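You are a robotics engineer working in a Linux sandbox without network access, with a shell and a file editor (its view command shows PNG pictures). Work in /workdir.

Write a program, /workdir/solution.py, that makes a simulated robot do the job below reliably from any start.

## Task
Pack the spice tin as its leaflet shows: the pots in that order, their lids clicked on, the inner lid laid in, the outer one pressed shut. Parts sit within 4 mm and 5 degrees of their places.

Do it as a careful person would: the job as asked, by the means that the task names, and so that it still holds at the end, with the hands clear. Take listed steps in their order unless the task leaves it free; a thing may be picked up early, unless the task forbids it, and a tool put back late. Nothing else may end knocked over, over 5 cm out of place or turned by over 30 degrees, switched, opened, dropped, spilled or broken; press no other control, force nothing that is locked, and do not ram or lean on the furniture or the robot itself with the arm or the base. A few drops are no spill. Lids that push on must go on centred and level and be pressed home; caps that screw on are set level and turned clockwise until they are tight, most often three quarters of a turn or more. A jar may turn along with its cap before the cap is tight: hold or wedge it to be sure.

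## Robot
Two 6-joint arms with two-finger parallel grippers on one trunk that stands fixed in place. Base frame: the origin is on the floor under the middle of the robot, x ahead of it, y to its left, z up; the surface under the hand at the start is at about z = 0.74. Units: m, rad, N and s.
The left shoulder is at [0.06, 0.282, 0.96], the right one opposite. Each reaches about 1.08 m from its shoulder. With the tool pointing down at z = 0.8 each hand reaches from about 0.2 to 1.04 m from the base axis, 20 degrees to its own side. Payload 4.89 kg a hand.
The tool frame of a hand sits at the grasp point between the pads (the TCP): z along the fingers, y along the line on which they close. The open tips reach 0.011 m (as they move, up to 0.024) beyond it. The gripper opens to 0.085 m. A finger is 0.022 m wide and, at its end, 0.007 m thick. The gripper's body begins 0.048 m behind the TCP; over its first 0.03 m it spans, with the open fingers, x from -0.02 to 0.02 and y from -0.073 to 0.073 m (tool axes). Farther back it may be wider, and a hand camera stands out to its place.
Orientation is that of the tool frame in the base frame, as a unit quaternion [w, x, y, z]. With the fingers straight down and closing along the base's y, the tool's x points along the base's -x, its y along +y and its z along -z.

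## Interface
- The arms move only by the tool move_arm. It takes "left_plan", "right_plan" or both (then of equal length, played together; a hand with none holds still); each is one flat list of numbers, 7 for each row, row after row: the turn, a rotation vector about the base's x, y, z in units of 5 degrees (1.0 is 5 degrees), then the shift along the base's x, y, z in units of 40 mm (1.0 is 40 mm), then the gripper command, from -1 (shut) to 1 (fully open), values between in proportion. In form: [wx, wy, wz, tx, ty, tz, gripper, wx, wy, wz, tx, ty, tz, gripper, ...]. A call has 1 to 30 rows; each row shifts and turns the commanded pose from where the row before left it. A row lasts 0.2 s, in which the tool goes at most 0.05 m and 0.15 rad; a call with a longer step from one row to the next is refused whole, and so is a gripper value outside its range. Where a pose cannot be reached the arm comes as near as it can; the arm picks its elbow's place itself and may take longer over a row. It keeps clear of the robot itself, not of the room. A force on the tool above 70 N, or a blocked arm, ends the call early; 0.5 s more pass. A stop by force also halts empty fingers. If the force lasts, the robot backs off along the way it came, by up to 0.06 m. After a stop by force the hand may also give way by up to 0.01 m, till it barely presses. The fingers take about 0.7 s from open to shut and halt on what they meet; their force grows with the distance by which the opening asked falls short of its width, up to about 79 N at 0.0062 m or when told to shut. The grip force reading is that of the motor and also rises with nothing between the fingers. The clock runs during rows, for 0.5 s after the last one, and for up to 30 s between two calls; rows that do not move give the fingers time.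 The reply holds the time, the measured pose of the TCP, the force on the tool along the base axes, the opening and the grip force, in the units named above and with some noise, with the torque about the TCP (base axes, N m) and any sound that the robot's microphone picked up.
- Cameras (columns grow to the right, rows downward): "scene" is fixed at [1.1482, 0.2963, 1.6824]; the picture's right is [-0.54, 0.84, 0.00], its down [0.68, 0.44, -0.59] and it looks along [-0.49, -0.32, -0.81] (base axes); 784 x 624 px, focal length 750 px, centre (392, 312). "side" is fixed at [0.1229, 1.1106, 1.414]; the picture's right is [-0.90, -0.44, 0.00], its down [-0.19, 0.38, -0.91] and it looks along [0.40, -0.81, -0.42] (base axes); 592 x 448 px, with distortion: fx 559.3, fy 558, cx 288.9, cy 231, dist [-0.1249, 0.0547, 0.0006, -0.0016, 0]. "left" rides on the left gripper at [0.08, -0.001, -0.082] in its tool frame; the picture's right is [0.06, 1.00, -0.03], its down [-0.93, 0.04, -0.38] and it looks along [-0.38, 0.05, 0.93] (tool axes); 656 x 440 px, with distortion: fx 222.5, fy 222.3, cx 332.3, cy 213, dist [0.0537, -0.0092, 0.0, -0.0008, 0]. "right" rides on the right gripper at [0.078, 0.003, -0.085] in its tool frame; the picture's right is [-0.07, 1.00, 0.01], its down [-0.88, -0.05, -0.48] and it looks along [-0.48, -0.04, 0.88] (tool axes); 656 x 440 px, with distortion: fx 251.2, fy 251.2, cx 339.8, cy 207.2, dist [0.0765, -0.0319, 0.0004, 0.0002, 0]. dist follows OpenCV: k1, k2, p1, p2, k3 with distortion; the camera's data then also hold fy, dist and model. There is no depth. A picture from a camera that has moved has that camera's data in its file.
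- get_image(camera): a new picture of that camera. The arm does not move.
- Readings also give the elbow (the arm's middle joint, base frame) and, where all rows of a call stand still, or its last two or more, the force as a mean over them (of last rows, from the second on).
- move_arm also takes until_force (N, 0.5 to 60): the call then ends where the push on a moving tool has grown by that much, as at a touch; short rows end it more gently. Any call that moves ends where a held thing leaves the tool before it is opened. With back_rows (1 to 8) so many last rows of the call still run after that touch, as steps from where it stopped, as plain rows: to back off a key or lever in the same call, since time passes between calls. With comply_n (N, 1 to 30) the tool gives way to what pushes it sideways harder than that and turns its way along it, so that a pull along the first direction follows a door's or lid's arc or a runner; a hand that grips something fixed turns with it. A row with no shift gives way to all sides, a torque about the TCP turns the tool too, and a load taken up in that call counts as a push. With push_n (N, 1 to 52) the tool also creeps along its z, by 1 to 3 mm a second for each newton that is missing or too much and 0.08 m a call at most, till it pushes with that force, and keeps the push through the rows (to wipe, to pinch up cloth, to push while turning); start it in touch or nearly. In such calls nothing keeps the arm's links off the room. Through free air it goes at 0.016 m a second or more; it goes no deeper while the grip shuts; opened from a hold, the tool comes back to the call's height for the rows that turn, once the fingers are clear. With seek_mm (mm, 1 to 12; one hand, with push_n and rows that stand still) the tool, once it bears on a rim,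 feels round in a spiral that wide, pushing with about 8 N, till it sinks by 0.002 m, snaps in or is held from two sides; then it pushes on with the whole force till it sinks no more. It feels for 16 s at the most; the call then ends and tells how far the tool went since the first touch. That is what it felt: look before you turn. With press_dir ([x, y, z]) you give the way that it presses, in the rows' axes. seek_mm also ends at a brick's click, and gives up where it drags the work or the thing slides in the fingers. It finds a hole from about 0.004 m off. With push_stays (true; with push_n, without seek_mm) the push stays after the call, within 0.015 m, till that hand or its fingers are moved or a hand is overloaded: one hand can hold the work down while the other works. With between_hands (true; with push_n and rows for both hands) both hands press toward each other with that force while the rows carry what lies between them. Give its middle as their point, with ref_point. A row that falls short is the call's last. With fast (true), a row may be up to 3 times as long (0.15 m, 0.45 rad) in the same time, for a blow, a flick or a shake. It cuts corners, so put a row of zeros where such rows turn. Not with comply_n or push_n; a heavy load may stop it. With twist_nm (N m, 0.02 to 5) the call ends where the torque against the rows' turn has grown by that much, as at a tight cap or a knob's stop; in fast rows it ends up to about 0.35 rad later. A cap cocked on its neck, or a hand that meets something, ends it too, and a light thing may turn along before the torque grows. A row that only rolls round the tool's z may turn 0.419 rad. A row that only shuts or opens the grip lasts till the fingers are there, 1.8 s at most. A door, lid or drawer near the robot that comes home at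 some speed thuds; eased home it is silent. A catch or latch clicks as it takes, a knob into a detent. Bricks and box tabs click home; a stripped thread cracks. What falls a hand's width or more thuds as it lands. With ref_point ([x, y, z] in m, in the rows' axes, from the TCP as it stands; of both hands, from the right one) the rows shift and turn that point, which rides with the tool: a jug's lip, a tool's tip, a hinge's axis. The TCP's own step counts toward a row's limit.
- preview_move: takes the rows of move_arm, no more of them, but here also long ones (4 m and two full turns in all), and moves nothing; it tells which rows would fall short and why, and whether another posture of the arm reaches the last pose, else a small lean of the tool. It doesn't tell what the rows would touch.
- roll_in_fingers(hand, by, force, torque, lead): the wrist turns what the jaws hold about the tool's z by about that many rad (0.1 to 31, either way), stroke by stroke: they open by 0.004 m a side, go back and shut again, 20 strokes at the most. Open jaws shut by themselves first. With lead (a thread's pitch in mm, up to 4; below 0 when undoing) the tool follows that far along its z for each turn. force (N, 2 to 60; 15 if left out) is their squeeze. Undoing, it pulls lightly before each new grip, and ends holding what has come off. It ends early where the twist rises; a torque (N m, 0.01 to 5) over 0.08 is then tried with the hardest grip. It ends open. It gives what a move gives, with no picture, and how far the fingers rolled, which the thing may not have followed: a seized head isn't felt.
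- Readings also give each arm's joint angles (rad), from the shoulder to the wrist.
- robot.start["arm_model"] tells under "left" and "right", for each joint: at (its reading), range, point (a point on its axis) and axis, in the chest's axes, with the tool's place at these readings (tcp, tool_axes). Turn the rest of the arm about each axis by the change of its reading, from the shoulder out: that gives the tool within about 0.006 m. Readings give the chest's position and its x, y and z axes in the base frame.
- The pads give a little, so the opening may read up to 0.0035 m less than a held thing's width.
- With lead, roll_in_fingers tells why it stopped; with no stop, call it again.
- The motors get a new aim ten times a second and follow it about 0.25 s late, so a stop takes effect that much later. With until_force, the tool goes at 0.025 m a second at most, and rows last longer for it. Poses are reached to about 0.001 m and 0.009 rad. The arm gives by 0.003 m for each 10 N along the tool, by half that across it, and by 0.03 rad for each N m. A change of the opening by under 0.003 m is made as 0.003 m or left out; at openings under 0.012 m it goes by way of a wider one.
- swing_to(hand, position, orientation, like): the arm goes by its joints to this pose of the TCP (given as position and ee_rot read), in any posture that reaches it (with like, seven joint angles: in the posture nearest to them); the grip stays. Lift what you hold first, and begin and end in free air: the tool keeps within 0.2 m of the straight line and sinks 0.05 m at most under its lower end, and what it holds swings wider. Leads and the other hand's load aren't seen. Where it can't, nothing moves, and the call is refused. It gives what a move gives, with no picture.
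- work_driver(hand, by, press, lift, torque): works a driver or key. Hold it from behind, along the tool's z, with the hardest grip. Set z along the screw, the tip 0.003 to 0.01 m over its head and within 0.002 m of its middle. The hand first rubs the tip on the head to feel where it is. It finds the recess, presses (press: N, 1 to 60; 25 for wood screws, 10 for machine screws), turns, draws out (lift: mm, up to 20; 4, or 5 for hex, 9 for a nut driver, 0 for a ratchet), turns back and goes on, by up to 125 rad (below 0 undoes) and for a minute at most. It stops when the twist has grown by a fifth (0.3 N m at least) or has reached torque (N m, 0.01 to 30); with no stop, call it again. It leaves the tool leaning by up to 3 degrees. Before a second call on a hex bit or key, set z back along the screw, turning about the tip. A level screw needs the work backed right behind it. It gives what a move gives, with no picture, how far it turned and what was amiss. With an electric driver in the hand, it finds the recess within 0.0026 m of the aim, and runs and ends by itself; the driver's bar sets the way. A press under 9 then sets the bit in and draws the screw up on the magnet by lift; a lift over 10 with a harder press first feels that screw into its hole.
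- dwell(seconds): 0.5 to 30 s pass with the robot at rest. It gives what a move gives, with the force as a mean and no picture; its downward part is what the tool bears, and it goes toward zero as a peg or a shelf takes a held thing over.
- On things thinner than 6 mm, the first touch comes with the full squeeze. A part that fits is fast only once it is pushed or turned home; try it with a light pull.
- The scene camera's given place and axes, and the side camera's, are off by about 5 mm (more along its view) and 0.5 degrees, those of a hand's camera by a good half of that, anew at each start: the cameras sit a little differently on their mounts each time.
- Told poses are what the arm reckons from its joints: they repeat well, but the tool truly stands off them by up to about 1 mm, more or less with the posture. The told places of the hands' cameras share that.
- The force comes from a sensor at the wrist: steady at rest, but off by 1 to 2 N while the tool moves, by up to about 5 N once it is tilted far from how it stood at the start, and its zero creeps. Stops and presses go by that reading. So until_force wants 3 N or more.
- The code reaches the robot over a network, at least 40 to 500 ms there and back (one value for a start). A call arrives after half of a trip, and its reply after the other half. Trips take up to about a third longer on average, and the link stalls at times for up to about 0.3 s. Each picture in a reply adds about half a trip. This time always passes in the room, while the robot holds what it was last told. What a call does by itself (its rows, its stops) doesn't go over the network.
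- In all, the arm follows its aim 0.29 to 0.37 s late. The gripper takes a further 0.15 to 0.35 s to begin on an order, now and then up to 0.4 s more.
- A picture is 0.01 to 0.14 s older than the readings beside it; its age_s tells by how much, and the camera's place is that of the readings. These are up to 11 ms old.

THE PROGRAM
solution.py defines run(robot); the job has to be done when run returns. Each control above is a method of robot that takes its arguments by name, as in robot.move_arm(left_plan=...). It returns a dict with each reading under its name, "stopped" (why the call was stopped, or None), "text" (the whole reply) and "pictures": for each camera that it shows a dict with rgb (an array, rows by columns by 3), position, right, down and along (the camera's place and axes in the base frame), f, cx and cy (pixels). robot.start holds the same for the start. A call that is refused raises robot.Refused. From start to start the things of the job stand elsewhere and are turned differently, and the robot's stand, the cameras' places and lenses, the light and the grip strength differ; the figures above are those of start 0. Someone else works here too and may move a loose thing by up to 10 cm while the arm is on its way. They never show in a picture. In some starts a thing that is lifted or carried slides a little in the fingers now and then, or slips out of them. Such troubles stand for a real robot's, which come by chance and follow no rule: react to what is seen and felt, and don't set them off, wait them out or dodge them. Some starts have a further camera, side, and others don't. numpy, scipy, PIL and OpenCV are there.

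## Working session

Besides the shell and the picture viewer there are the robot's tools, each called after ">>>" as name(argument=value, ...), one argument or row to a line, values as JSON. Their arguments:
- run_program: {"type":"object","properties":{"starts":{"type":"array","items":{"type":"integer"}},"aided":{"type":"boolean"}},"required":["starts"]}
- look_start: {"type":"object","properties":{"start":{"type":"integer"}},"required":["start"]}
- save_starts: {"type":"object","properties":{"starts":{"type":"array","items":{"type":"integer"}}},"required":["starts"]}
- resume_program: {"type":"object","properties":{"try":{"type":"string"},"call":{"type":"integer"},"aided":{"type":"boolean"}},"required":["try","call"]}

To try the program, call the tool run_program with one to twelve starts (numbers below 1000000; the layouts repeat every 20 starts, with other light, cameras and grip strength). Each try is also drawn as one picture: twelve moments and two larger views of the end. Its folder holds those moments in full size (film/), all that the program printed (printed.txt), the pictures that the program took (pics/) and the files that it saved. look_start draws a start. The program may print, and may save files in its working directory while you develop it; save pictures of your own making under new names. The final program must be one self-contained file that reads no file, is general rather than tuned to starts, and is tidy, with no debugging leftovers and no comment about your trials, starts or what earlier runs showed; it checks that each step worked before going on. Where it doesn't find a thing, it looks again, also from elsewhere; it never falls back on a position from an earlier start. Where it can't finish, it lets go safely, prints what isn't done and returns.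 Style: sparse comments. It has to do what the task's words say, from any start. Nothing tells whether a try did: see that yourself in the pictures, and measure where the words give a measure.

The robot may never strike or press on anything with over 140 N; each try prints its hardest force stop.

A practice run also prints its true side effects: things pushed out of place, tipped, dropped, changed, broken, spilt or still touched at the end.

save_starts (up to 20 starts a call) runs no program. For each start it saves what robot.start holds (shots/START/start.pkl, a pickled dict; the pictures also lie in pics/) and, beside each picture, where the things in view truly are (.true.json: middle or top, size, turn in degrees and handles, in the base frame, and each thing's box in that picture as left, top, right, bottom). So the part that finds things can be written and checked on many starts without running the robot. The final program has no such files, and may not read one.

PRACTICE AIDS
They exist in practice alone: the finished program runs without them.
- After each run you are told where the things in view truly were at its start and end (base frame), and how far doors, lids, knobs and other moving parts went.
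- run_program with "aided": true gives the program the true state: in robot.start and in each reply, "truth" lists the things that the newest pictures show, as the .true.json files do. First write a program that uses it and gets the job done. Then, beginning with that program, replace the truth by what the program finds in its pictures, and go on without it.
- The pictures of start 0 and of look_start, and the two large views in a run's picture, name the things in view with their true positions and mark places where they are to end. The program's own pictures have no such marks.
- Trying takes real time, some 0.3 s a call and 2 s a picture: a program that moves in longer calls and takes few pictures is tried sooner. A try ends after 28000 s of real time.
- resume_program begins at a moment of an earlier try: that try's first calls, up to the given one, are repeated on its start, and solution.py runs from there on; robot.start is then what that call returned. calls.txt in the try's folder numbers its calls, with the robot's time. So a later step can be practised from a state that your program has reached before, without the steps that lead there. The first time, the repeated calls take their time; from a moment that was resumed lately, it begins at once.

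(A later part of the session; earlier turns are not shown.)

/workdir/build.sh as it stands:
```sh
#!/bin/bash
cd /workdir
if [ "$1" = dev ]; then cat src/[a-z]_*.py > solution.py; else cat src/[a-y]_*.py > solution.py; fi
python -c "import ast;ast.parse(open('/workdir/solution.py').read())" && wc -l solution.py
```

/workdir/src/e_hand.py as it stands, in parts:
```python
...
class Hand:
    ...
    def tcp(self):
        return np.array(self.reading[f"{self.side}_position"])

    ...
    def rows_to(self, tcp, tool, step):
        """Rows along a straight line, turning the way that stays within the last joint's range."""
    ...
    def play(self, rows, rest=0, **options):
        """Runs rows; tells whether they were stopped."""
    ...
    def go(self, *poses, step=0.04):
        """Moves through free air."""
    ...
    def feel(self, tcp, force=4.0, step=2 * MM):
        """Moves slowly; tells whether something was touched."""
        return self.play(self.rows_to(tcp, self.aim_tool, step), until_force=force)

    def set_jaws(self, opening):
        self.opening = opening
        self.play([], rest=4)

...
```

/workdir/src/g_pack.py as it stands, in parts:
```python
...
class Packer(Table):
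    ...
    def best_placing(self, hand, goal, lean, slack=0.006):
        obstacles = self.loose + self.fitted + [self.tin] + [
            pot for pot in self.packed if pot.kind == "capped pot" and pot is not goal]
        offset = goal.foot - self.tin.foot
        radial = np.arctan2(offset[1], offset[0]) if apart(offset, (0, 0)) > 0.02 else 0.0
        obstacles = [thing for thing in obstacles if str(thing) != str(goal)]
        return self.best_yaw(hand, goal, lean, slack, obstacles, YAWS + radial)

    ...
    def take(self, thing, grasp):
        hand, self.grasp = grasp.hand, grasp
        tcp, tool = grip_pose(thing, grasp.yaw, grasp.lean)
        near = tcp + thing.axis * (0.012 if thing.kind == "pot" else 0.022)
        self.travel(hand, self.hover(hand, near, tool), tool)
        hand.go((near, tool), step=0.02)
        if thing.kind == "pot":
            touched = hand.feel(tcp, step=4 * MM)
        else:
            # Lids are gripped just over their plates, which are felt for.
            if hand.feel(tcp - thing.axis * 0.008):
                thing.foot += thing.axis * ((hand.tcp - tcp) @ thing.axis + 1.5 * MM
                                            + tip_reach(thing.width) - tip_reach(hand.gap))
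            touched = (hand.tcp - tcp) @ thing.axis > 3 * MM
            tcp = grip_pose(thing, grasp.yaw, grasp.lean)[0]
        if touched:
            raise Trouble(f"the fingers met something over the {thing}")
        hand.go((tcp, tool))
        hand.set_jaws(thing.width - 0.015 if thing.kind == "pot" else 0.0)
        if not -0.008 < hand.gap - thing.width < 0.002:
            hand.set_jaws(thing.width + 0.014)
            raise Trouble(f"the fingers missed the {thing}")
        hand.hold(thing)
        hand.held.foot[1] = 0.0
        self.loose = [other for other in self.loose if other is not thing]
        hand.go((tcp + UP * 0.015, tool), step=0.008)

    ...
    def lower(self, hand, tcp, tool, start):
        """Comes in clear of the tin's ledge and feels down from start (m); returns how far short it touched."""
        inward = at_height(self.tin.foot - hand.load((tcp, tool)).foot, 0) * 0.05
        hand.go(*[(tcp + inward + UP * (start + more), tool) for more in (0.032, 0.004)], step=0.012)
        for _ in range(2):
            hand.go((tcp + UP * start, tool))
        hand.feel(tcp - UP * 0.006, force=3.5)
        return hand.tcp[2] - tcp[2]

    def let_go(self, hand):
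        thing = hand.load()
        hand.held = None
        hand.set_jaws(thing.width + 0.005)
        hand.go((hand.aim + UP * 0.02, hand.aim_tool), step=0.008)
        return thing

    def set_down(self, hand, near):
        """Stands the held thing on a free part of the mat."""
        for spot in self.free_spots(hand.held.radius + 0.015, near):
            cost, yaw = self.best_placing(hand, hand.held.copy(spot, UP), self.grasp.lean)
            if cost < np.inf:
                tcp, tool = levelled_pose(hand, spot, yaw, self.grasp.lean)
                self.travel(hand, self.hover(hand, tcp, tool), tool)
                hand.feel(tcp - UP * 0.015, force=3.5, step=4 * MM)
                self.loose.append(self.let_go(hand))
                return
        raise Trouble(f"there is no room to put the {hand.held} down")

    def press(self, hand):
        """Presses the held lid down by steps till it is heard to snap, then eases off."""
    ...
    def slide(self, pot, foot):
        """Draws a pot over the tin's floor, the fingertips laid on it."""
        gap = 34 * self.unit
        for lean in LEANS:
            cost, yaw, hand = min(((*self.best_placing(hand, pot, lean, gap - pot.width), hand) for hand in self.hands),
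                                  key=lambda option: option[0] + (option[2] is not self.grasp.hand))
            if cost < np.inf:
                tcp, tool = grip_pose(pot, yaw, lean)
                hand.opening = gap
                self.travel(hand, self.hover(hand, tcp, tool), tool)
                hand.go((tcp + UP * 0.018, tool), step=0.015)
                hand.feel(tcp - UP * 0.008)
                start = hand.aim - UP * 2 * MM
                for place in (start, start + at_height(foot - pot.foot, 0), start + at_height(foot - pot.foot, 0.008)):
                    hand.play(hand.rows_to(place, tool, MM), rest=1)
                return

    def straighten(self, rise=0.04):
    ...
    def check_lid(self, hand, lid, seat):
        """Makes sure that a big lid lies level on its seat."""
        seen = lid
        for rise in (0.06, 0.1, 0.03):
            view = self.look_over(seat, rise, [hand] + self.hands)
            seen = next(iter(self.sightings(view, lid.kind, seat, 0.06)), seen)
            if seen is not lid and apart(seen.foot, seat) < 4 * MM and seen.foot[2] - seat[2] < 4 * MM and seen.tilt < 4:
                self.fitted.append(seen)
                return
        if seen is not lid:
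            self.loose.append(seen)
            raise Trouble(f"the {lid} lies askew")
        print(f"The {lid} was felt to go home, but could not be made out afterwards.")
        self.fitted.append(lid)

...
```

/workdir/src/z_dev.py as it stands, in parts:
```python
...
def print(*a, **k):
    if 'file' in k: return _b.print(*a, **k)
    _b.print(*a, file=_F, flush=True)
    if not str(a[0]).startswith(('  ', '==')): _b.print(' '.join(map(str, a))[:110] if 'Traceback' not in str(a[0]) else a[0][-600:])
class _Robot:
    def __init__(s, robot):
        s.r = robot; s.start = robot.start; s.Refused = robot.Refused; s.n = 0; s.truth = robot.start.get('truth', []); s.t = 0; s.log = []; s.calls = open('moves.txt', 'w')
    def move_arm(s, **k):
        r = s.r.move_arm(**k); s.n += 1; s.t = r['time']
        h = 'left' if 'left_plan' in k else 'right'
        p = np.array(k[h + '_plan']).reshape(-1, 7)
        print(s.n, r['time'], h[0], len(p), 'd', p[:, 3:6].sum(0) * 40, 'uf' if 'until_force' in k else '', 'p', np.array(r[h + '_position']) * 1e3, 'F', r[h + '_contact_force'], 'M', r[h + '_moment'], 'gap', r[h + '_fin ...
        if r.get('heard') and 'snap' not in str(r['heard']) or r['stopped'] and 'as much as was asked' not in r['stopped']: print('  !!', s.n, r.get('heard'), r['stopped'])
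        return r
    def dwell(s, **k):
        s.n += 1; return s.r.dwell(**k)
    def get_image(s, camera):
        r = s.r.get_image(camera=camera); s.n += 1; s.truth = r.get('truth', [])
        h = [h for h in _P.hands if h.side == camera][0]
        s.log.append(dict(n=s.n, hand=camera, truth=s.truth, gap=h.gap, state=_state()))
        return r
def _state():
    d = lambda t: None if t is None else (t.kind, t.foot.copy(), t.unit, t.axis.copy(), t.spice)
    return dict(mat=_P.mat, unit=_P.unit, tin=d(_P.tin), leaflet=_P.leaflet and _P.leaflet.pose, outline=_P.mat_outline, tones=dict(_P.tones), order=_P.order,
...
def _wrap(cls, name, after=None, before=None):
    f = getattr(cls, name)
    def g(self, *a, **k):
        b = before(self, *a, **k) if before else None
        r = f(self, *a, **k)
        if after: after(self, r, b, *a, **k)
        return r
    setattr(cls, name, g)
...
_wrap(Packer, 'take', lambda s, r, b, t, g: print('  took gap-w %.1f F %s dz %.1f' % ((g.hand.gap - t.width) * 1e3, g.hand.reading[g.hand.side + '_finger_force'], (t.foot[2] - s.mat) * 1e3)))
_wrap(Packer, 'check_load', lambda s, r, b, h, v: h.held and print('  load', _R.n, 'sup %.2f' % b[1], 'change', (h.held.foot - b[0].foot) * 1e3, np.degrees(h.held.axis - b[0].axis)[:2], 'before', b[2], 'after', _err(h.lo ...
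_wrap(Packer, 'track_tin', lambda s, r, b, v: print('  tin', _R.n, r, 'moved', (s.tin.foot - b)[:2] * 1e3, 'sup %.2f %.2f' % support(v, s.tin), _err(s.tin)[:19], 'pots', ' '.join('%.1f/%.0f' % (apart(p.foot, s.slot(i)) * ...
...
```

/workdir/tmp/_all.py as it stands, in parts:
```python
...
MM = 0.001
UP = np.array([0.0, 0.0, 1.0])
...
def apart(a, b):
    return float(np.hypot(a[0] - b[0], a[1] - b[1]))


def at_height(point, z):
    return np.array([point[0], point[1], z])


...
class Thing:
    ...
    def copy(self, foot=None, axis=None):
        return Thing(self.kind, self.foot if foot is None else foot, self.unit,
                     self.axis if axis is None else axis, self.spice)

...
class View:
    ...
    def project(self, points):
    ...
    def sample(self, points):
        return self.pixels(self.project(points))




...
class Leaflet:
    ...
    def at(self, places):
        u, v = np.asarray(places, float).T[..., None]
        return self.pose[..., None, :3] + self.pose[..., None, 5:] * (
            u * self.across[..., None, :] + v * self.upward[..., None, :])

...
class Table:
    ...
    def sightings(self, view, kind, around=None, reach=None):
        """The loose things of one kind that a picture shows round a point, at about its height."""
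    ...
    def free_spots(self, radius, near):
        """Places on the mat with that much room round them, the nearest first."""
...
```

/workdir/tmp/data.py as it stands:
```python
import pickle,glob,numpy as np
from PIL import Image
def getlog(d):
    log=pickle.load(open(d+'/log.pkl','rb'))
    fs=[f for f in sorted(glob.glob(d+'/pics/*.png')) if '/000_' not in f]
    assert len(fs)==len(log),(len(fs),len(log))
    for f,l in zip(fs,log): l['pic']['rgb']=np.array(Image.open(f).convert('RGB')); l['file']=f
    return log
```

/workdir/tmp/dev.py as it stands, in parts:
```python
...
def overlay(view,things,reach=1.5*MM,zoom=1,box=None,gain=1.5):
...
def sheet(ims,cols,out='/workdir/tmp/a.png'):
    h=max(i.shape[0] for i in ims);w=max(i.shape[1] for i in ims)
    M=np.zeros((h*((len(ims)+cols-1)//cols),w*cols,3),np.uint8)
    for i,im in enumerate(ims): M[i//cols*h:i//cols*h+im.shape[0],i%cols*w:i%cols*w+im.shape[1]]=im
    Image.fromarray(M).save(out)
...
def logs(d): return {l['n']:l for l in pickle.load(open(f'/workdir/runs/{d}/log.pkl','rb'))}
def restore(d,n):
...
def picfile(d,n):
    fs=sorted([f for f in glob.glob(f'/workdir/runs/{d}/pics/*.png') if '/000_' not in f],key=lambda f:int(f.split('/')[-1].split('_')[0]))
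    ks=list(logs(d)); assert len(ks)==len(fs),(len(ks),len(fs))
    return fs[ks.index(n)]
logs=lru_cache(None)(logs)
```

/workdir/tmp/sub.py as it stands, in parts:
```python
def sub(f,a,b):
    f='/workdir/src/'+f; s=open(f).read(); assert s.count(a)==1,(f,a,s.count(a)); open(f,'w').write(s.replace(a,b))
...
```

```bash
cd /workdir && cat > tmp/t3.py <<'E'
exec(open('/workdir/tmp/dev.py').read())
d='015_start15'
L=logs(d); ks=list(L)
i=next(i for i,k in enumerate(ks) if L[k]['state']['order'])
P2=restore(d,ks[i])[0]; P,h,v,T=restore(d,ks[i-1])
u,w=np.meshgrid(np.linspace(-.52,.52,1040),np.linspace(0.74,-0.02,760))
a=np.clip(v.sample(P2.leaflet.at(np.stack([u,w],-1).reshape(-1,2)).reshape(760,1040,3))[0]*1.1,0,255).astype(np.uint8).copy()
sheet([a],1)
E
python tmp/t3.py
```

```text
(no output)
```

View /workdir/tmp/a.png

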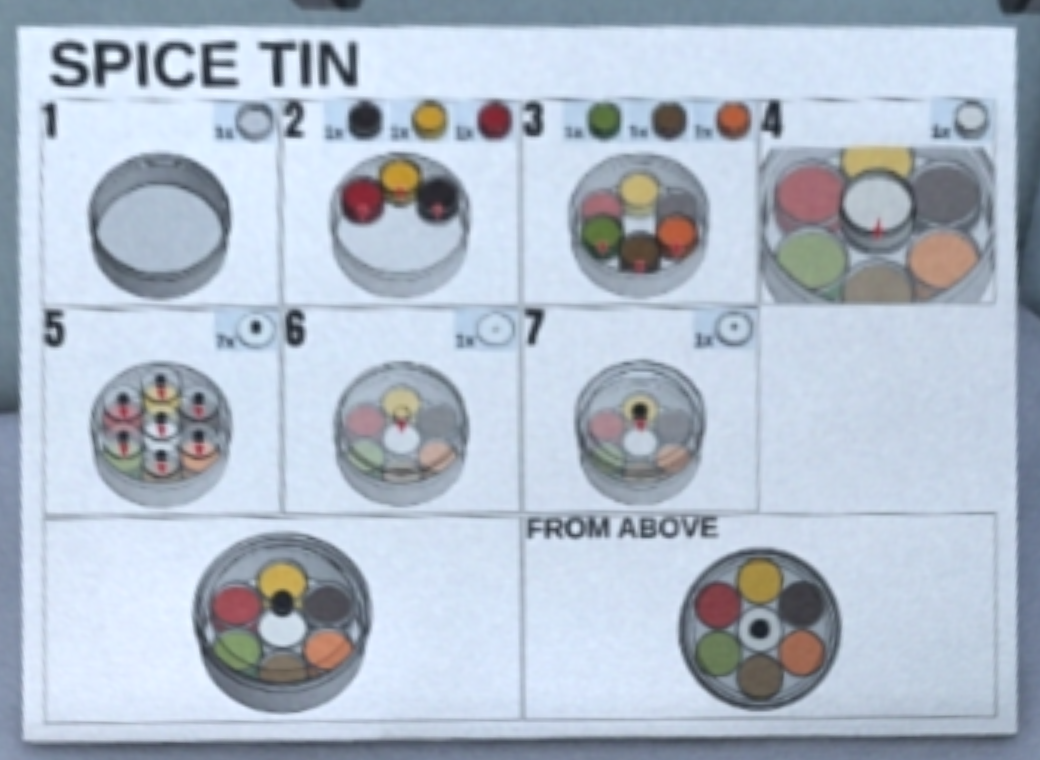

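View /workdir/start0/pics/000_scene.png

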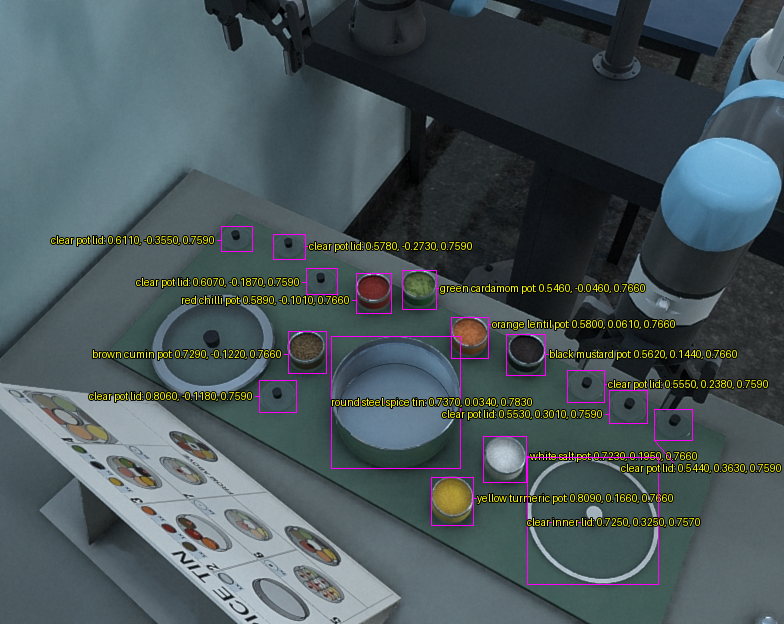

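```bash
cd /workdir && grep -H -E "slipped|missed|met something|askew|not snap|not go" runs/*/dev.txt runs/*/printed.txt 2>/dev/null | sort -u | cut -c1-150 | grep -v printed; cat tmp/sub.py; grep -h -B1 -A1 "left the tool" runs/01[2-5]*/moves.txt | cut -c1-170
```

```text
runs/011_start0/dev.txt:clicking the lid onto pot 6: the pot lid does not snap on
runs/011_start0/dev.txt:packing pot 7: the fingers missed the white pot
runs/011_start2/dev.txt:packing pot 2: the fingers missed the green pot
runs/011_start3/dev.txt:packing pot 3: the fingers missed the green pot
runs/011_start8/dev.txt:packing pot 5: the fingers missed the yellow pot
runs/014_start10/dev.txt:clicking the lid onto pot 4: the pot lid slipped out of the fingers
runs/014_start10/dev.txt:packing pot 7: the white pot slipped out of the fingers
runs/014_start10/dev.txt:pressing the outer lid shut: the outer lid slipped out of the fingers
runs/015_start12/dev.txt:packing pot 1: the fingers missed the black pot
runs/015_start13/dev.txt:clicking the lid onto pot 3: the pot lid slipped out of the fingers
def sub(f,a,b):
    f='/workdir/src/'+f; s=open(f).read(); assert s.count(a)==1,(f,a,s.count(a)); open(f,'w').write(s.replace(a,b))
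def between(f,a,z,b):
    f='/workdir/src/'+f; s=open(f).read(); assert s.count(a)==1,(f,a,s.count(a)); i=s.index(a); j=s.index(z,i+len(a)) if z else len(s); open(f,'w').write(s[:i]+b+s[j:])
186 368.9 l 3 d [-0.   0.1 14.9]  p [861.8 234.  823.4] F [-0.3, 0.4, -0.4] M [-0.05, -0.06, -0.01] gap 0.0536 83.5  
187 370.6 l 8 d [  17.5 -157.1   71.5]  p [868.  178.1 895. ] F [-0.2, 0.7, 0.3] M [-0.1, -0.04, 0.0] gap 0.0407 0.1  stopped in row 4 (left hand): the held thing left th
188 372.8 l 6 d [ 3.3 -6.3 95.3]  p [871.2 172.1 990.8] F [-0.4, 0.3, 0.6] M [-0.04, -0.08, 0.0] gap 0.0407 0.0  
--
296 566.0 l 3 d [ 0.1 -0.1 14.9]  p [646.9 396.8 807.3] F [-0.3, 0.1, 0.5] M [-0.01, -0.05, 0.02] gap 0.0141 83.8  
297 569.1 l 16 d [ 189.9 -256.    72. ]  p [775.4 223.6 879.4] F [-1.0, 0.3, 1.3] M [-0.07, -0.14, 0.02] gap 0.0 64.7 thud stopped in row 11 (left hand): the held thing l
298 572.4 l 12 d [ 54.2   2.4 110.9]  p [829.  225.6 990.1] F [-0.6, 0.0, 0.5] M [0.01, -0.09, 0.02] gap 0.0 64.7  
--
459 879.8 r 3 d [-0.1 -0.  15.1]  p [ 884.9 -255.9  815.4] F [0.5, 0.9, -3.2] M [-0.11, 0.04, -0.03] gap 0.0247 84.2  
460 881.3 r 4 d [ 0.7  0.1 71.8]  p [ 885.  -255.7  887.6] F [-0.4, 0.6, -0.9] M [-0.05, -0.07, -0.01] gap 0.0 49.6  stopped in row 4 (right hand): the held thing left th
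461 883.1 r 4 d [ 20.9  -6.9 102.7]  p [ 905.9 -262.8  989.7] F [-0.4, 0.2, -1.5] M [-0.03, -0.05, 0.0] gap 0.0 63.8  
--
273 503.7 l 3 d [-0.1 -0.4 15. ]  p [658.1 241.4 806.9] F [-0.5, 1.0, -0.2] M [-0.13, -0.07, 0.0] gap 0.0145 47.8  
274 506.2 l 12 d [ 203.4 -210.8   70.8]  p [805.3  88.4 877.8] F [-0.1, 0.5, 0.2] M [-0.08, -0.03, 0.0] gap 0.0 38.8  stopped in row 9 (left hand): the held thing left th
275 508.4 l 7 d [ 39.7 -16.4 111.1]  p [844.5  72.2 988.5] F [-0.3, 0.7, 0.0] M [-0.12, -0.06, 0.01] gap 0.0 38.9  
```

```bash
cd /workdir && cat > tmp/e1.py <<'E'
exec(open('/workdir/tmp/sub.py').read())
sub('g_pack.py','''        hand.go((near, tool), step=0.02)
        if thing.kind == "pot":
            touched = hand.feel(tcp, step=4 * MM)
''','''        if not hand.approach(near):
            touched = True
        elif thing.kind == "pot":
            touched = hand.feel(tcp, step=4 * MM)
''')
sub('e_hand.py','''    def set_jaws(self''','''    def approach(self, *places):
        """Moves in among things, which may have been moved meanwhile; tells whether the way was free."""
        if self.play([row for tcp in places for row in self.rows_to(tcp, self.aim_tool, 5 * MM)], until_force=6.0):
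            return False
        self.go((places[-1], self.aim_tool))
        return True

    def set_jaws(self''')
sub('g_pack.py','''        hand.go(*[(tcp + inward + UP * (start + more), tool) for more in (0.032, 0.004)], step=0.012)
        for _ in range(2):
            hand.go((tcp + UP * start, tool))
        hand.feel(tcp - UP * 0.006, force=3.5)
''','''        if hand.approach(*[tcp + inward + UP * (start + more) for more in (0.032, 0.004)], tcp + UP * start):
            hand.go((tcp + UP * start, tool))
            hand.feel(tcp - UP * 0.006, force=3.5)
''')
sub('g_pack.py','''                hand.feel(tcp - UP * 0.015, force=3.5, step=4 * MM)
                self.loose.append(self.let_go(hand))
                return
''','''                hand.feel(tcp - UP * 0.015, force=3.5, step=4 * MM)
                if hand.tcp[2] - tcp[2] < 0.015:
                    self.loose.append(self.let_go(hand))
                    return
                taken.append(spot)
''')
sub('g_pack.py','''        for spot in self.free_spots(hand.held.radius + 0.015, near):
            cost, yaw = self.best_placing(hand, hand.held.copy(spot, UP), self.grasp.lean)
            if cost < np.inf:
''','''        taken = []
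        for spot in self.free_spots(hand.held.radius + 0.015, near):
            cost, yaw = self.best_placing(hand, hand.held.copy(spot, UP), self.grasp.lean)
            if cost < np.inf and all(apart(spot, other) > 0.06 for other in taken):
''')
sub('g_pack.py','''                hand.go((tcp + UP * 0.018, tool), step=0.015)
                hand.feel(tcp - UP * 0.008)
                start = hand.aim - UP * 2 * MM
                for place in (start, start + at_height(foot - pot.foot, 0), start + at_height(foot - pot.foot, 0.008)):
                    hand.play(hand.rows_to(place, tool, MM), rest=1)
                return
''','''                if hand.approach(tcp + UP * 0.018) and hand.feel(tcp - UP * 0.008):
                    start, way = hand.aim - UP * 2 * MM, at_height(foot - pot.foot, 0)
                    for place in (start, start + way, start + way + UP * 0.008):
                        hand.play(hand.rows_to(place, tool, MM), rest=1)
                return
''')
sub('g_pack.py','''            seen = next(iter(self.sightings(view, lid.kind, seat, 0.06)), seen)
''','''            seen = next(iter(self.sightings(view, lid.kind, seat, 0.06) if view else []), seen)
''')
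# fault injection (dev only)
sub('z_dev.py','''        r = s.r.move_arm(**k); s.n += 1; s.t = r['time']
        h = 'left' if 'left_plan' in k else 'right'
        p = np.array(k[h + '_plan']).reshape(-1, 7)
''','''        h = 'left' if 'left_plan' in k else 'right'
        p = np.array(k[h + '_plan']).reshape(-1, 7)
        H = [x for x in _P.hands if x.side == h][0]
        if _DROP and H.held and getattr(s, 'fresh', False) and len(p) > 4:
            s.fresh = False
            if s.rng.random() < _DROP[H.held.kind]:
                i = s.rng.integers(2, max(3, len(p) - 2)); q = p[:i + 3].copy(); q[i:, 6] = 2 * (H.held.width + 0.012) / 0.085 - 1
                s.r.move_arm(**{h + '_plan': q.ravel().tolist()}); r = s.r.move_arm(**{h + '_plan': [0] * 6 + [p[0, 6]]})
                T = s.r.get_image(camera='scene').get('truth', []); s.n += 3
                print('DROP', s.n, H.held, 'at', np.array(r[h + '_position'])[:2] * 1e3)
                print('  after drop', [(x['name'], x['centre'], x['tilt']) for x in T if kind_of(x['name']) == H.held.kind and all(apart(x['centre'], t.foot) > 0.004 or t.kind == 'tin' for t in _P.things)])
                return dict(r, stopped='the held thing left the tool')
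        r = s.r.move_arm(**k); s.n += 1; s.t = r['time']
''')
sub('z_dev.py','''class _Robot:
    def __init__(s, robot):
''','''_DROP = {'pot': 0.35, 'pot lid': 0.35, 'inner lid': 0.6, 'outer lid': 0.6}
def kind_of(n):
    return 'tin' if 'spice tin' in n else 'inner lid' if 'inner' in n else 'pot lid' if 'pot lid' in n else 'pot' if n.endswith(' pot') else None
class _Robot:
    def __init__(s, robot):
        s.rng = np.random.default_rng(int(np.sum(robot.start['pictures']['left']['rgb'])))
''')
sub('z_dev.py','''_wrap(Packer, 'check_load',''','''_wrap(Packer, 'take', lambda *a: setattr(_R, 'fresh', True))
_wrap(Packer, 'check_load',''')
E
python tmp/e1.py && sed -i "s|if '/000_' not in f\]|if '/000_' not in f and 'scene' not in f]|" tmp/dev.py && ls runs/015_start4/pics | head -12 && ./build.sh dev
```

```text
000_left.json
000_left.png
000_right.json
000_right.png
000_scene.json
000_scene.png
000_side.json
000_side.png
003_right.json
003_right.png
006_right.json
006_right.png
1473 solution.py
```

>>> run_program(
  starts=[0,1,2,3,5,6,7,8],
  aided=true,
)

```text
start 0: the program ran to its end; ended at 612 s after 309 calls; force stops 0; side effects: none; picture: runs/016_start0/film.png
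truly, at the start (base frame, m): round steel spice tin middle [0.737, 0.034, 0.783], turned 80.0 degrees; orange lentil pot middle [0.58, 0.061, 0.766], turned 93.0 degrees; red chilli pot middle [0.589, -0.101, 0.766], turned 93.0 degrees; brown cumin pot middle [0.729, -0.122, 0.766], turned 93.0 degrees; green cardamom pot middle [0.546, -0.046, 0.766], turned -140.0 degrees; black mustard pot middle [0.562, 0.144, 0.766], turned 76.0 degrees; yellow turmeric pot middle [0.809, 0.166, 0.766], turned -51.0 degrees; white salt pot middle [0.723, 0.195, 0.766], turned 137.0 degrees; clear inner lid middle [0.725, 0.325, 0.757], turned -1.0 degrees; clear pot lid middle [0.806, -0.118, 0.759], turned 1.0 degrees; clear pot lid middle [0.555, 0.238, 0.759], turned 150.0 degrees; clear pot lid middle [0.607, -0.187, 0.759], turned 18.0 degrees; clear pot lid middle [0.553, 0.301, 0.759], turned -48.0 degrees; clear pot lid middle [0.578, -0.273, 0.759], turned 1.0 degrees; clear pot lid middle [0.544, 0.363, 0.759], turned -101.0 degrees; clear pot lid middle [0.611, -0.355, 0.759], turned -169.0 degrees
truly, at the end (base frame, m): round steel spice tin middle [0.737, 0.034, 0.783], turned 80.0 degrees; orange lentil pot middle [0.58, 0.061, 0.766], turned 93.0 degrees; red chilli pot middle [0.589, -0.101, 0.766], turned 93.0 degrees; brown cumin pot middle [0.729, 0.026, 0.77], turned 76.0 degrees; green cardamom pot middle [0.546, -0.046, 0.766], turned -140.0 degrees; black mustard pot middle [0.562, 0.144, 0.766], turned 76.0 degrees; yellow turmeric pot middle [0.809, 0.166, 0.766], turned -51.0 degrees; white salt pot middle [0.723, 0.195, 0.766], turned 137.0 degrees; clear inner lid middle [0.725, 0.325, 0.757], turned -1.0 degrees; clear pot lid middle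 [0.806, -0.118, 0.759], turned 1.0 degrees; clear pot lid middle [0.555, 0.238, 0.759], turned 150.0 degrees; clear pot lid middle [0.607, -0.187, 0.759], turned 18.0 degrees; clear pot lid middle [0.553, 0.301, 0.759], turned -48.0 degrees; clear pot lid middle [0.578, -0.273, 0.759], turned 1.0 degrees; clear pot lid middle [0.544, 0.363, 0.759], turned -101.0 degrees; clear pot lid middle [0.611, -0.355, 0.759], turned -169.0 degrees
DROP 55 brown pot at [767.2 -17.2]
packing pot 1: the brown pot slipped out of the fingers
packing pot 1: the brown pot was not found
packing pot 1: the brown pot was not found
packing pot 1: the brown pot was not found
packing pot 1: the brown pot was not found
packing pot 1: the brown pot was not found
Not done: packing pot 1; packing pot 2; packing pot 3; packing pot 4; packing pot 5; packing pot 6; packing po
cpu 60 calls 309 time 612.0

start 1: the program ran to its end; ended at 755 s after 390 calls; force stops 0; side effects: none; picture: runs/016_start1/film.png
truly, at the start (base frame, m): round steel spice tin middle [0.753, -0.006, 0.791], turned 92.0 degrees; red chilli pot middle [0.734, -0.16, 0.772], turned -177.0 degrees; yellow turmeric pot middle [0.579, 0.012, 0.772], turned -123.0 degrees; black mustard pot middle [0.591, 0.101, 0.772], turned -89.0 degrees; orange lentil pot middle [0.841, 0.152, 0.772], turned 153.0 degrees; brown cumin pot middle [0.713, 0.143, 0.772], turned 131.0 degrees; green cardamom pot middle [0.592, -0.166, 0.772], turned 155.0 degrees; white salt pot middle [0.576, -0.075, 0.772], turned -117.0 degrees; clear inner lid middle [0.735, 0.29, 0.762], turned -142.0 degrees; clear pot lid middle [0.844, -0.166, 0.764], turned -41.0 degrees; clear pot lid middle [0.601, 0.171, 0.764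], turned 118.0 degrees; clear pot lid middle [0.592, -0.235, 0.764], turned -94.0 degrees; clear pot lid middle [0.579, 0.236, 0.764], turned 39.0 degrees; clear pot lid middle [0.615, -0.304, 0.764], turned 2.0 degrees; clear pot lid middle [0.561, 0.319, 0.764], turned -81.0 degrees; clear pot lid middle [0.62, -0.377, 0.764], turned 129.0 degrees
truly, at the end (base frame, m): round steel spice tin middle [0.754, -0.006, 0.791], turned 92.0 degrees; red chilli pot middle [0.716, 0.022, 0.786], turned 40.0 degrees; yellow turmeric pot middle [0.811, -0.005, 0.776], turned -152.0 degrees; black mustard pot middle [0.782, -0.056, 0.776], turned -135.0 degrees; orange lentil pot middle [0.841, 0.152, 0.772], turned 153.0 degrees; brown cumin pot middle [0.713, 0.143, 0.772], turned 131.0 degrees; green cardamom pot middle [0.592, -0.166, 0.772], turned 155.0 degrees; white salt pot middle [0.576, -0.075, 0.772], turned -117.0 degrees; clear inner lid middle [0.735, 0.29, 0.762], turned -142.0 degrees; clear pot lid middle [0.844, -0.166, 0.764], turned -41.0 degrees; clear pot lid middle [0.601, 0.171, 0.764], turned 118.0 degrees; clear pot lid middle [0.592, -0.235, 0.764], turned -94.0 degrees; clear pot lid middle [0.579, 0.236, 0.764], turned 39.0 degrees; clear pot lid middle [0.615, -0.304, 0.764], turned 2.0 degrees; clear pot lid middle [0.561, 0.319, 0.764], turned -81.0 degrees; clear pot lid middle [0.62, -0.377, 0.764], turned 129.0 degrees
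packing pot 1: the fingers missed the black pot
DROP 75 black pot at [695.8  26.7]
packing pot 1: the black pot slipped out of the fingers
DROP 136 red pot at [778.8  40.8]
packing pot 3: the red pot slipped out of the fingers
packing pot 3: the red pot was not found
packing pot 3: the red pot was not found
packing pot 3: the red pot was not found
packing pot 3: the red pot was not found
packing pot 3: the red pot was not found
Not done: packing pot 3; packing pot 4; packing pot 5; packing pot 6; packing pot 7; clicking the lid onto pot
cpu 53 calls 390 time 755.0

start 2: the program ran to its end; ended at 695 s after 389 calls; force stops 0; side effects: none; picture: runs/016_start2/film.png
truly, at the start (base frame, m): round steel spice tin middle [0.697, -0.14, 0.791], turned 89.0 degrees; yellow turmeric pot middle [0.524, -0.07, 0.773], turned 133.0 degrees; green cardamom pot middle [0.466, 0.027, 0.769], turned -102.0 degrees; black mustard pot middle [0.501, -0.239, 0.773], turned 86.0 degrees; red chilli pot middle [0.652, 0.024, 0.773], turned -142.0 degrees; brown cumin pot middle [0.741, 0.03, 0.773], turned 51.0 degrees; orange lentil pot middle [0.629, -0.281, 0.773], turned 9.0 degrees; white salt pot middle [0.447, -0.147, 0.763], turned 177.0 degrees; clear inner lid middle [0.695, 0.18, 0.764], turned 1.0 degrees; clear pot lid middle [0.737, -0.272, 0.766], turned 98.0 degrees; clear pot lid middle [0.542, 0.123, 0.766], turned -147.0 degrees; clear pot lid middle [0.523, -0.304, 0.766], turned 102.0 degrees; clear pot lid middle [0.547, 0.189, 0.766], turned -59.0 degrees; clear pot lid middle [0.506, -0.387, 0.766], turned -144.0 degrees; clear pot lid middle [0.525, 0.29, 0.766], turned 53.0 degrees; clear pot lid middle [0.49, -0.462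, 0.766], turned 115.0 degrees
truly, at the end (base frame, m): round steel spice tin middle [0.697, -0.139, 0.791], turned 88.0 degrees; yellow turmeric pot middle [0.724, -0.092, 0.777], turned 164.0 degrees; green cardamom pot middle [0.752, -0.139, 0.777], turned 167.0 degrees; black mustard pot middle [0.724, -0.187, 0.777], turned 26.0 degrees; red chilli pot middle [0.652, 0.024, 0.773], turned -142.0 degrees; brown cumin pot middle [0.741, 0.03, 0.773], turned 51.0 degrees; orange lentil pot middle [0.617, -0.219, 0.783], turned 134.0 degrees; white salt pot middle [0.447, -0.147, 0.763], turned 177.0 degrees; clear inner lid middle [0.695, 0.18, 0.764], turned 1.0 degrees; clear pot lid middle [0.737, -0.272, 0.766], turned 98.0 degrees; clear pot lid middle [0.542, 0.123, 0.766], turned -147.0 degrees; clear pot lid middle [0.523, -0.304, 0.766], turned 102.0 degrees; clear pot lid middle [0.547, 0.189, 0.766], turned -59.0 degrees; clear pot lid middle [0.506, -0.387, 0.766], turned -144.0 degrees; clear pot lid middle [0.525, 0.29, 0.766], turned 53.0 degrees; clear pot lid middle [0.49, -0.462, 0.766], turned 115.0 degrees
DROP 78 green pot at [ 764.6 -139.7]
packing pot 2: the green pot slipped out of the fingers
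DROP 139 orange pot at [ 641.8 -198.2]
packing pot 4: the orange pot slipped out of the fingers
packing pot 4: the orange pot was not found
packing pot 4: the orange pot was not found
packing pot 4: the orange pot was not found
packing pot 4: the orange pot was not found
packing pot 4: the orange pot was not found
Not done: packing pot 4; packing pot 5; packing pot 6; packing pot 7; clicking the lid onto pot 1; clicking th
cpu 60 calls 389 time 694.6

start 3: the program ran to its end; ended at 575 s after 327 calls; force stops 0; side effects: none; picture: runs/016_start3/film.png
truly, at the start (base frame, m): round steel spice tin middle [0.724, -0.083, 0.785], turned 86.0 degrees; green cardamom pot middle [0.667, 0.043, 0.767], turned 46.0 degrees; brown cumin pot middle [0.591, -0.196, 0.767], turned -161.0 degrees; black mustard pot middle [0.693, -0.232, 0.767], turned 72.0 degrees; yellow turmeric pot middle [0.542, 0.025, 0.767], turned 151.0 degrees; red chilli pot middle [0.756, 0.073, 0.767], turned -14.0 degrees; orange lentil pot middle [0.532, -0.042, 0.767], turned -12.0 degrees; white salt pot middle [0.489, -0.155, 0.764], turned 95.0 degrees; clear inner lid middle [0.727, 0.197, 0.758], turned 147.0 degrees; clear pot lid middle [0.783, -0.241, 0.76], turned 166.0 degrees; clear pot lid middle [0.555, 0.12, 0.76], turned -68.0 degrees; clear pot lid middle [0.564, -0.286, 0.76], turned 122.0 degrees; clear pot lid middle [0.535, 0.201, 0.76], turned 106.0 degrees; clear pot lid middle [0.535, -0.37, 0.76], turned -114.0 degrees; clear pot lid middle [0.532, 0.273, 0.76], turned 104.0 degrees; clear pot lid middle [0.519, -0.466, 0.76], turned -10.0 degrees
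truly, at the end (base frame, m): round steel spice tin middle [0.724, -0.083, 0.785], turned 86.0 degrees; green cardamom pot middle [0.667, 0.043, 0.767], turned 46.0 degrees; brown cumin pot middle [0.707, -0.083, 0.781], turned -93.0 degrees; black mustard pot middle [0.752, -0.131, 0.771], turned -18.0 degrees; yellow turmeric pot middle [0.542, 0.025, 0.767], turned 151.0 degrees; red chilli pot middle [0.756, 0.073, 0.767], turned -14.0 degrees; orange lentil pot middle [0.532, -0.042, 0.767], turned -12.0 degrees; white salt pot middle [0.489, -0.155, 0.764], turned 95.0 degrees; clear inner lid middle [0.727, 0.197, 0.758], turned 147.0 degrees; clear pot lid middle [0.783, -0.241, 0.76], turned 166.0 degrees; clear pot lid middle [0.555, 0.12, 0.76], turned -68.0 degrees; clear pot lid middle [0.564, -0.286, 0.76], turned 122.0 degrees; clear pot lid middle [0.535, 0.201, 0.76], turned 106.0 degrees; clear pot lid middle [0.535, -0.37, 0.76], turned -114.0 degrees; clear pot lid middle [0.532, 0.273, 0.76], turned 104.0 degrees; clear pot lid middle [0.519, -0.466, 0.76], turned -10.0 degrees
DROP 77 brown pot at [779.5 -88.4]
packing pot 2: the brown pot slipped out of the fingers
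packing pot 2: the brown pot was not found
packing pot 2: the brown pot was not found
packing pot 2: the brown pot was not found
packing pot 2: the brown pot was not found
packing pot 2: the brown pot was not found
Not done: packing pot 2; packing pot 3; packing pot 4; packing pot 5; packing pot 6; packing pot 7; clicking t
cpu 59 calls 327 time 575.3

start 5: the program ran to its end; ended at 817 s after 470 calls; force stops 0; side effects: none; picture: runs/016_start5/film.png
truly, at the start (base frame, m): round steel spice tin middle [0.681, -0.03, 0.779], turned 102.0 degrees; brown cumin pot middle [0.649, 0.116, 0.759], turned 59.0 degrees; yellow turmeric pot middle [0.517, -0.071, 0.759], turned -122.0 degrees; orange lentil pot middle [0.653, -0.188, 0.759], turned 41.0 degrees; red chilli pot middle [0.732, 0.107, 0.759], turned -28.0 degrees; black mustard pot middle [0.5, -0.143, 0.759], turned 148.0 degrees; green cardamom pot middle [0.544, 0.094, 0.759], turned 70.0 degrees; white salt pot middle [0.54, 0.014, 0.759], turned -168.0 degrees; clear inner lid middle [0.702, 0.252, 0.748], turned 100.0 degrees; clear pot lid middle [0.728, -0.178, 0.751], turned -172.0 degrees; clear pot lid middle [0.525, 0.172, 0.751], turned -2.0 degrees; clear pot lid middle [0.517, -0.212, 0.751], turned 67.0 degrees; clear pot lid middle [0.531, 0.255, 0.751], turned -93.0 degrees; clear pot lid middle [0.489, -0.322, 0.751], turned -177.0 degrees; clear pot lid middle [0.553, 0.324, 0.751], turned 87.0 degrees; clear pot lid middle [0.488, -0.396, 0.751], turned -72.0 degrees
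truly, at the end (base frame, m): round steel spice tin middle [0.684, -0.029, 0.779], turned 101.0 degrees; brown cumin pot middle [0.716, 0.025, 0.763], turned 165.0 degrees; yellow turmeric pot middle [0.747, -0.03, 0.763], turned -147.0 degrees; orange lentil pot middle [0.714, -0.084, 0.763], turned -125.0 degrees; red chilli pot middle [0.732, 0.107, 0.759], turned -28.0 degrees; black mustard pot middle [0.581, -0.084, 0.769], turned -67.0 degrees; green cardamom pot middle [0.653, 0.023, 0.763], turned -126.0 degrees; white salt pot middle [0.54, 0.014, 0.759], turned -168.0 degrees; clear inner lid middle [0.702, 0.252, 0.748], turned 100.0 degrees; clear pot lid middle [0.739, -0.181, 0.751], turned -168.0 degrees; clear pot lid middle [0.525, 0.172, 0.751], turned -2.0 degrees; clear pot lid middle [0.517, -0.212, 0.751], turned 67.0 degrees; clear pot lid middle [0.531, 0.255, 0.751], turned -93.0 degrees; clear pot lid middle [0.489, -0.322, 0.751], turned -177.0 degrees; clear pot lid middle [0.553, 0.324, 0.751], turned 87.0 degrees; clear pot lid middle [0.488, -0.396, 0.751], turned -72.0 degrees
DROP 55 orange pot at [ 671.5 -162.9]
packing pot 1: the orange pot slipped out of the fingers
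DROP 71 orange pot at [ 677.8 -154.8]
packing pot 1: the orange pot slipped out of the fingers
DROP 109 yellow pot at [653.7 -45.4]
packing pot 2: the yellow pot slipped out of the fingers
DROP 210 black pot at [591.1 -56.4]
packing pot 5: the black pot slipped out of the fingers
packing pot 5: the black pot was not found
packing pot 5: the black pot was not found
packing pot 5: the black pot was not found
packing pot 5: the black pot was not found
packing pot 5: the black pot was not found
Not done: packing pot 5; packing pot 6; packing pot 7; clicking the lid onto pot 1; clicking the lid onto pot 
cpu 67 calls 470 time 816.6

start 6: the program ran to its end; ended at 828 s after 434 calls; force stops 0; side effects: none; picture: runs/016_start6/film.png
truly, at the start (base frame, m): round steel spice tin middle [0.771, -0.034, 0.776], turned 91.0 degrees; yellow turmeric pot middle [0.935, 0.158, 0.749], turned 95.0 degrees; red chilli pot middle [0.626, 0.084, 0.759], turned 58.0 degrees; brown cumin pot middle [0.599, -0.065, 0.759], turned -60.0 degrees; black mustard pot middle [0.602, 0.008, 0.759], turned -169.0 degrees; orange lentil pot middle [0.759, 0.113, 0.759], turned -83.0 degrees; green cardamom pot middle [0.747, -0.183, 0.759], turned -175.0 degrees; white salt pot middle [0.615, -0.128, 0.759], turned 44.0 degrees; clear inner lid middle [0.775, 0.275, 0.749], turned 18.0 degrees; clear pot lid middle [0.829, -0.192, 0.752], turned -86.0 degrees; clear pot lid middle [0.637, 0.165, 0.752], turned -115.0 degrees; clear pot lid middle [0.589, -0.215, 0.752], turned -119.0 degrees; clear pot lid middle [0.62, 0.273, 0.752], turned -62.0 degrees; clear pot lid middle [0.615, -0.286, 0.752], turned 12.0 degrees; clear pot lid middle [0.626,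 0.351, 0.752], turned 57.0 degrees; clear pot lid middle [0.578, -0.385, 0.752], turned -132.0 degrees
truly, at the end (base frame, m): round steel spice tin middle [0.77, -0.035, 0.776], turned 91.0 degrees; yellow turmeric pot middle [0.797, 0.011, 0.762], turned 111.0 degrees; red chilli pot middle [0.824, -0.035, 0.762], turned 28.0 degrees; brown cumin pot middle [0.799, -0.081, 0.762], turned 164.0 degrees; black mustard pot middle [0.602, 0.008, 0.759], turned -169.0 degrees; orange lentil pot middle [0.759, 0.113, 0.759], turned -83.0 degrees; green cardamom pot middle [0.72, -0.048, 0.771], turned 176.0 degrees; white salt pot middle [0.615, -0.128, 0.759], turned 44.0 degrees; clear inner lid middle [0.775, 0.275, 0.749], turned 18.0 degrees; clear pot lid middle [0.829, -0.192, 0.752], turned -86.0 degrees; clear pot lid middle [0.637, 0.165, 0.752], turned -115.0 degrees; clear pot lid middle [0.589, -0.215, 0.752], turned -119.0 degrees; clear pot lid middle [0.62, 0.273, 0.752], turned -62.0 degrees; clear pot lid middle [0.615, -0.286, 0.752], turned 12.0 degrees; clear pot lid middle [0.626, 0.351, 0.752], turned 57.0 degrees; clear pot lid middle [0.578, -0.385, 0.752], turned -132.0 degrees
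DROP 108 yellow pot at [898.7 122.2]
packing pot 3: the yellow pot slipped out of the fingers
DROP 138 yellow pot at [804.6  25. ]
packing pot 3: the yellow pot slipped out of the fingers
DROP 161 yellow pot at [797.2  11.2]
packing pot 3: the yellow pot slipped out of the fingers
DROP 184 green pot at [747.  -58.7]
packing pot 4: the green pot slipped out of the fingers
packing pot 4: the green pot was not found
packing pot 4: the green pot was not found
packing pot 4: the green pot was not found
packing pot 4: the green pot was not found
packing pot 4: the green pot was not found
Not done: packing pot 4; packing pot 5; packing pot 6; packing pot 7; clicking the lid onto pot 1; clicking th
cpu 65 calls 434 time 827.5

start 7: the program ran to its end; ended at 670 s after 409 calls; force stops 0; side effects: none; picture: runs/016_start7/film.png
truly, at the start (base frame, m): round steel spice tin middle [0.696, -0.123, 0.791], turned 69.0 degrees; brown cumin pot middle [0.512, -0.043, 0.772], turned 135.0 degrees; yellow turmeric pot middle [0.772, 0.023, 0.772], turned 61.0 degrees; green cardamom pot middle [0.665, 0.064, 0.772], turned 142.0 degrees; red chilli pot middle [0.549, 0.032, 0.772], turned 25.0 degrees; orange lentil pot middle [0.507, -0.124, 0.772], turned -104.0 degrees; black mustard pot middle [0.52, -0.198, 0.772], turned 50.0 degrees; white salt pot middle [0.628, -0.251, 0.772], turned -153.0 degrees; clear inner lid middle [0.741, 0.195, 0.762], turned 115.0 degrees; clear pot lid middle [0.727, -0.291, 0.764], turned -52.0 degrees; clear pot lid middle [0.542, 0.116, 0.764], turned -49.0 degrees; clear pot lid middle [0.475, -0.286, 0.764], turned -159.0 degrees; clear pot lid middle [0.573, 0.212, 0.764], turned -141.0 degrees;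 clear pot lid middle [0.501, -0.373, 0.764], turned 164.0 degrees; clear pot lid middle [0.591, 0.289, 0.764], turned 0.0 degrees; clear pot lid middle [0.456, -0.473, 0.764], turned 90.0 degrees
truly, at the end (base frame, m): round steel spice tin middle [0.696, -0.123, 0.791], turned 69.0 degrees; brown cumin pot middle [0.726, -0.072, 0.776], turned 150.0 degrees; yellow turmeric pot middle [0.755, -0.123, 0.776], turned 30.0 degrees; green cardamom pot middle [0.727, -0.175, 0.776], turned 50.0 degrees; red chilli pot middle [0.549, 0.032, 0.772], turned 25.0 degrees; orange lentil pot middle [0.692, -0.14, 0.786], turned -131.0 degrees; black mustard pot middle [0.667, -0.073, 0.776], turned 109.0 degrees; white salt pot middle [0.628, -0.251, 0.772], turned -153.0 degrees; clear inner lid middle [0.741, 0.195, 0.762], turned 115.0 degrees; clear pot lid middle [0.727, -0.291, 0.764], turned -52.0 degrees; clear pot lid middle [0.542, 0.116, 0.764], turned -49.0 degrees; clear pot lid middle [0.475, -0.286, 0.764], turned -159.0 degrees; clear pot lid middle [0.573, 0.212, 0.764], turned -141.0 degrees; clear pot lid middle [0.501, -0.373, 0.764], turned 164.0 degrees; clear pot lid middle [0.591, 0.289, 0.764], turned 0.0 degrees; clear pot lid middle [0.456, -0.473, 0.764], turned 90.0 degrees
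packing pot 1: the fingers met something over the green pot
DROP 159 orange pot at [ 763.9 -123.5]
packing pot 5: the orange pot slipped out of the fingers
packing pot 5: the orange pot was not found
packing pot 5: the orange pot was not found
packing pot 5: the orange pot was not found
packing pot 5: the orange pot was not found
packing pot 5: the orange pot was not found
Not done: packing pot 5; packing pot 6; packing pot 7; clicking the lid onto pot 1; clicking the lid onto pot 
cpu 54 calls 409 time 669.8

start 8: the program ran to its end; ended at 732 s after 406 calls; force stops 0; side effects: none; picture: runs/016_start8/film.png
truly, at the start (base frame, m): round steel spice tin middle [0.848, -0.082, 0.779], turned 102.0 degrees; orange lentil pot middle [0.804, 0.067, 0.761], turned -159.0 degrees; black mustard pot middle [0.641, -0.079, 0.761], turned 120.0 degrees; red chilli pot middle [0.675, 0.078, 0.761], turned 1.0 degrees; brown cumin pot middle [0.894, 0.086, 0.761], turned 13.0 degrees; yellow turmeric pot middle [0.66, 0.003, 0.761], turned -160.0 degrees; green cardamom pot middle [0.642, -0.152, 0.761], turned -18.0 degrees; white salt pot middle [0.76, -0.243, 0.761], turned 168.0 degrees; clear inner lid middle [0.881, 0.26, 0.752], turned 9.0 degrees; clear pot lid middle [0.859, -0.245, 0.754], turned 58.0 degrees; clear pot lid middle [0.69, 0.157, 0.754], turned -65.0 degrees; clear pot lid middle [0.622, -0.265, 0.754], turned 72.0 degrees; clear pot lid middle [0.702, 0.223, 0.754], turned -93.0 degrees; clear pot lid middle [0.608, -0.342, 0.754], turned -117.0 degrees; clear pot lid middle [0.693, 0.305, 0.754], turned 72.0 degrees; clear pot lid middle [0.601, -0.429, 0.754], turned -5.0 degrees
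truly, at the end (base frame, m): round steel spice tin middle [0.848, -0.082, 0.779], turned 102.0 degrees; orange lentil pot middle [0.877, -0.034, 0.765], turned -112.0 degrees; black mustard pot middle [0.903, -0.082, 0.765], turned 74.0 degrees; red chilli pot middle [0.878, -0.131, 0.765], turned -91.0 degrees; brown cumin pot middle [0.825, -0.116, 0.775], turned -142.0 degrees; yellow turmeric pot middle [0.79, -0.079, 0.765], turned 52.0 degrees; green cardamom pot middle [0.821, -0.034, 0.765], turned 87.0 degrees; white salt pot middle [0.76, -0.243, 0.761], turned 168.0 degrees; clear inner lid middle [0.881, 0.26, 0.752], turned 9.0 degrees; clear pot lid middle [0.859, -0.245, 0.754], turned 58.0 degrees; clear pot lid middle [0.69, 0.157, 0.754], turned -65.0 degrees; clear pot lid middle [0.622, -0.265, 0.754], turned 72.0 degrees; clear pot lid middle [0.702, 0.223, 0.754], turned -93.0 degrees; clear pot lid middle [0.608, -0.342, 0.754], turned -117.0 degrees; clear pot lid middle [0.693, 0.305, 0.754], turned 72.0 degrees; clear pot lid middle [0.601, -0.429, 0.754], turned -5.0 degrees
packing pot 3: the fingers missed the orange pot
DROP 186 brown pot at [866.5  13. ]
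packing pot 6: the brown pot slipped out of the fingers
DROP 204 brown pot at [ 821.3 -120.2]
packing pot 6: the brown pot slipped out of the fingers
packing pot 6: the brown pot was not found
packing pot 6: the brown pot was not found
packing pot 6: the brown pot was not found
packing pot 6: the brown pot was not found
Not done: packing pot 6; packing pot 7; clicking the lid onto pot 1; clicking the lid onto pot 2; clicking the
cpu 55 calls 406 time 732.4
```

```bash
cd /workdir && grep -h "after drop" runs/016_*/dev.txt | cut -c1-200; cat > tmp/t4.py <<'E'
exec(open('/workdir/tmp/dev.py').read())
import re
ims=[]
for s in (0,1,2,3,5,6,7,8):
    d=f'016_start{s}'; m=re.findall(r'DROP (\d+) (\w+)',open(f'runs/{d}/dev.txt').read())[-1]
    ks=[k for k in logs(d) if k>int(m[0])]
    for n in (ks[1],ks[2]):
        P,h,v,T=restore(d,n)
        t=[x for k in ks for x in logs(d)[k]['truth'] if x['name'].startswith(m[1])][-1]
        c=v.project(np.array([t['centre']]))[0]; r=80
        ims.append(overlay(v,[],zoom=2,box=(c[0]-r,c[1]-r,c[0]+r,c[1]+r),gain=1.2))
sheet(ims,4)
E
python tmp/t4.py
```

```text
  after drop [('brown cumin pot', [0.729, 0.026, 0.77], 180)]
  after drop [('black mustard pot', [0.659, 0.069, 0.772], 0)]
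  after drop [('red chilli pot', [0.716, 0.022, 0.786], 90)]
  after drop [('green cardamom pot', [0.691, -0.102, 0.777], 0)]
  after drop [('orange lentil pot', [0.617, -0.219, 0.783], 90)]
  after drop [('brown cumin pot', [0.707, -0.083, 0.781], 90), ('yellow turmeric pot', [0.542, 0.025, 0.767], 0)]
  after drop [('orange lentil pot', [0.663, -0.172, 0.759], 0)]
  after drop [('orange lentil pot', [0.67, -0.165, 0.759], 0)]
  after drop [('yellow turmeric pot', [0.56, -0.065, 0.759], 0)]
  after drop [('black mustard pot', [0.581, -0.084, 0.769], 90)]
  after drop [('yellow turmeric pot', [0.988, 0.165, 0.749], 0), ('white salt pot', [0.615, -0.128, 0.759], 0)]
  after drop [('yellow turmeric pot', [0.826, 0.062, 0.759], 0)]
  after drop [('yellow turmeric pot', [0.797, 0.011, 0.762], 0)]
  after drop [('green cardamom pot', [0.72, -0.048, 0.771], 90)]
  after drop [('orange lentil pot', [0.692, -0.14, 0.786], 90)]
  after drop [('brown cumin pot', [0.875, 0.036, 0.761], 0)]
  after drop [('brown cumin pot', [0.825, -0.116, 0.775], 90)]
```

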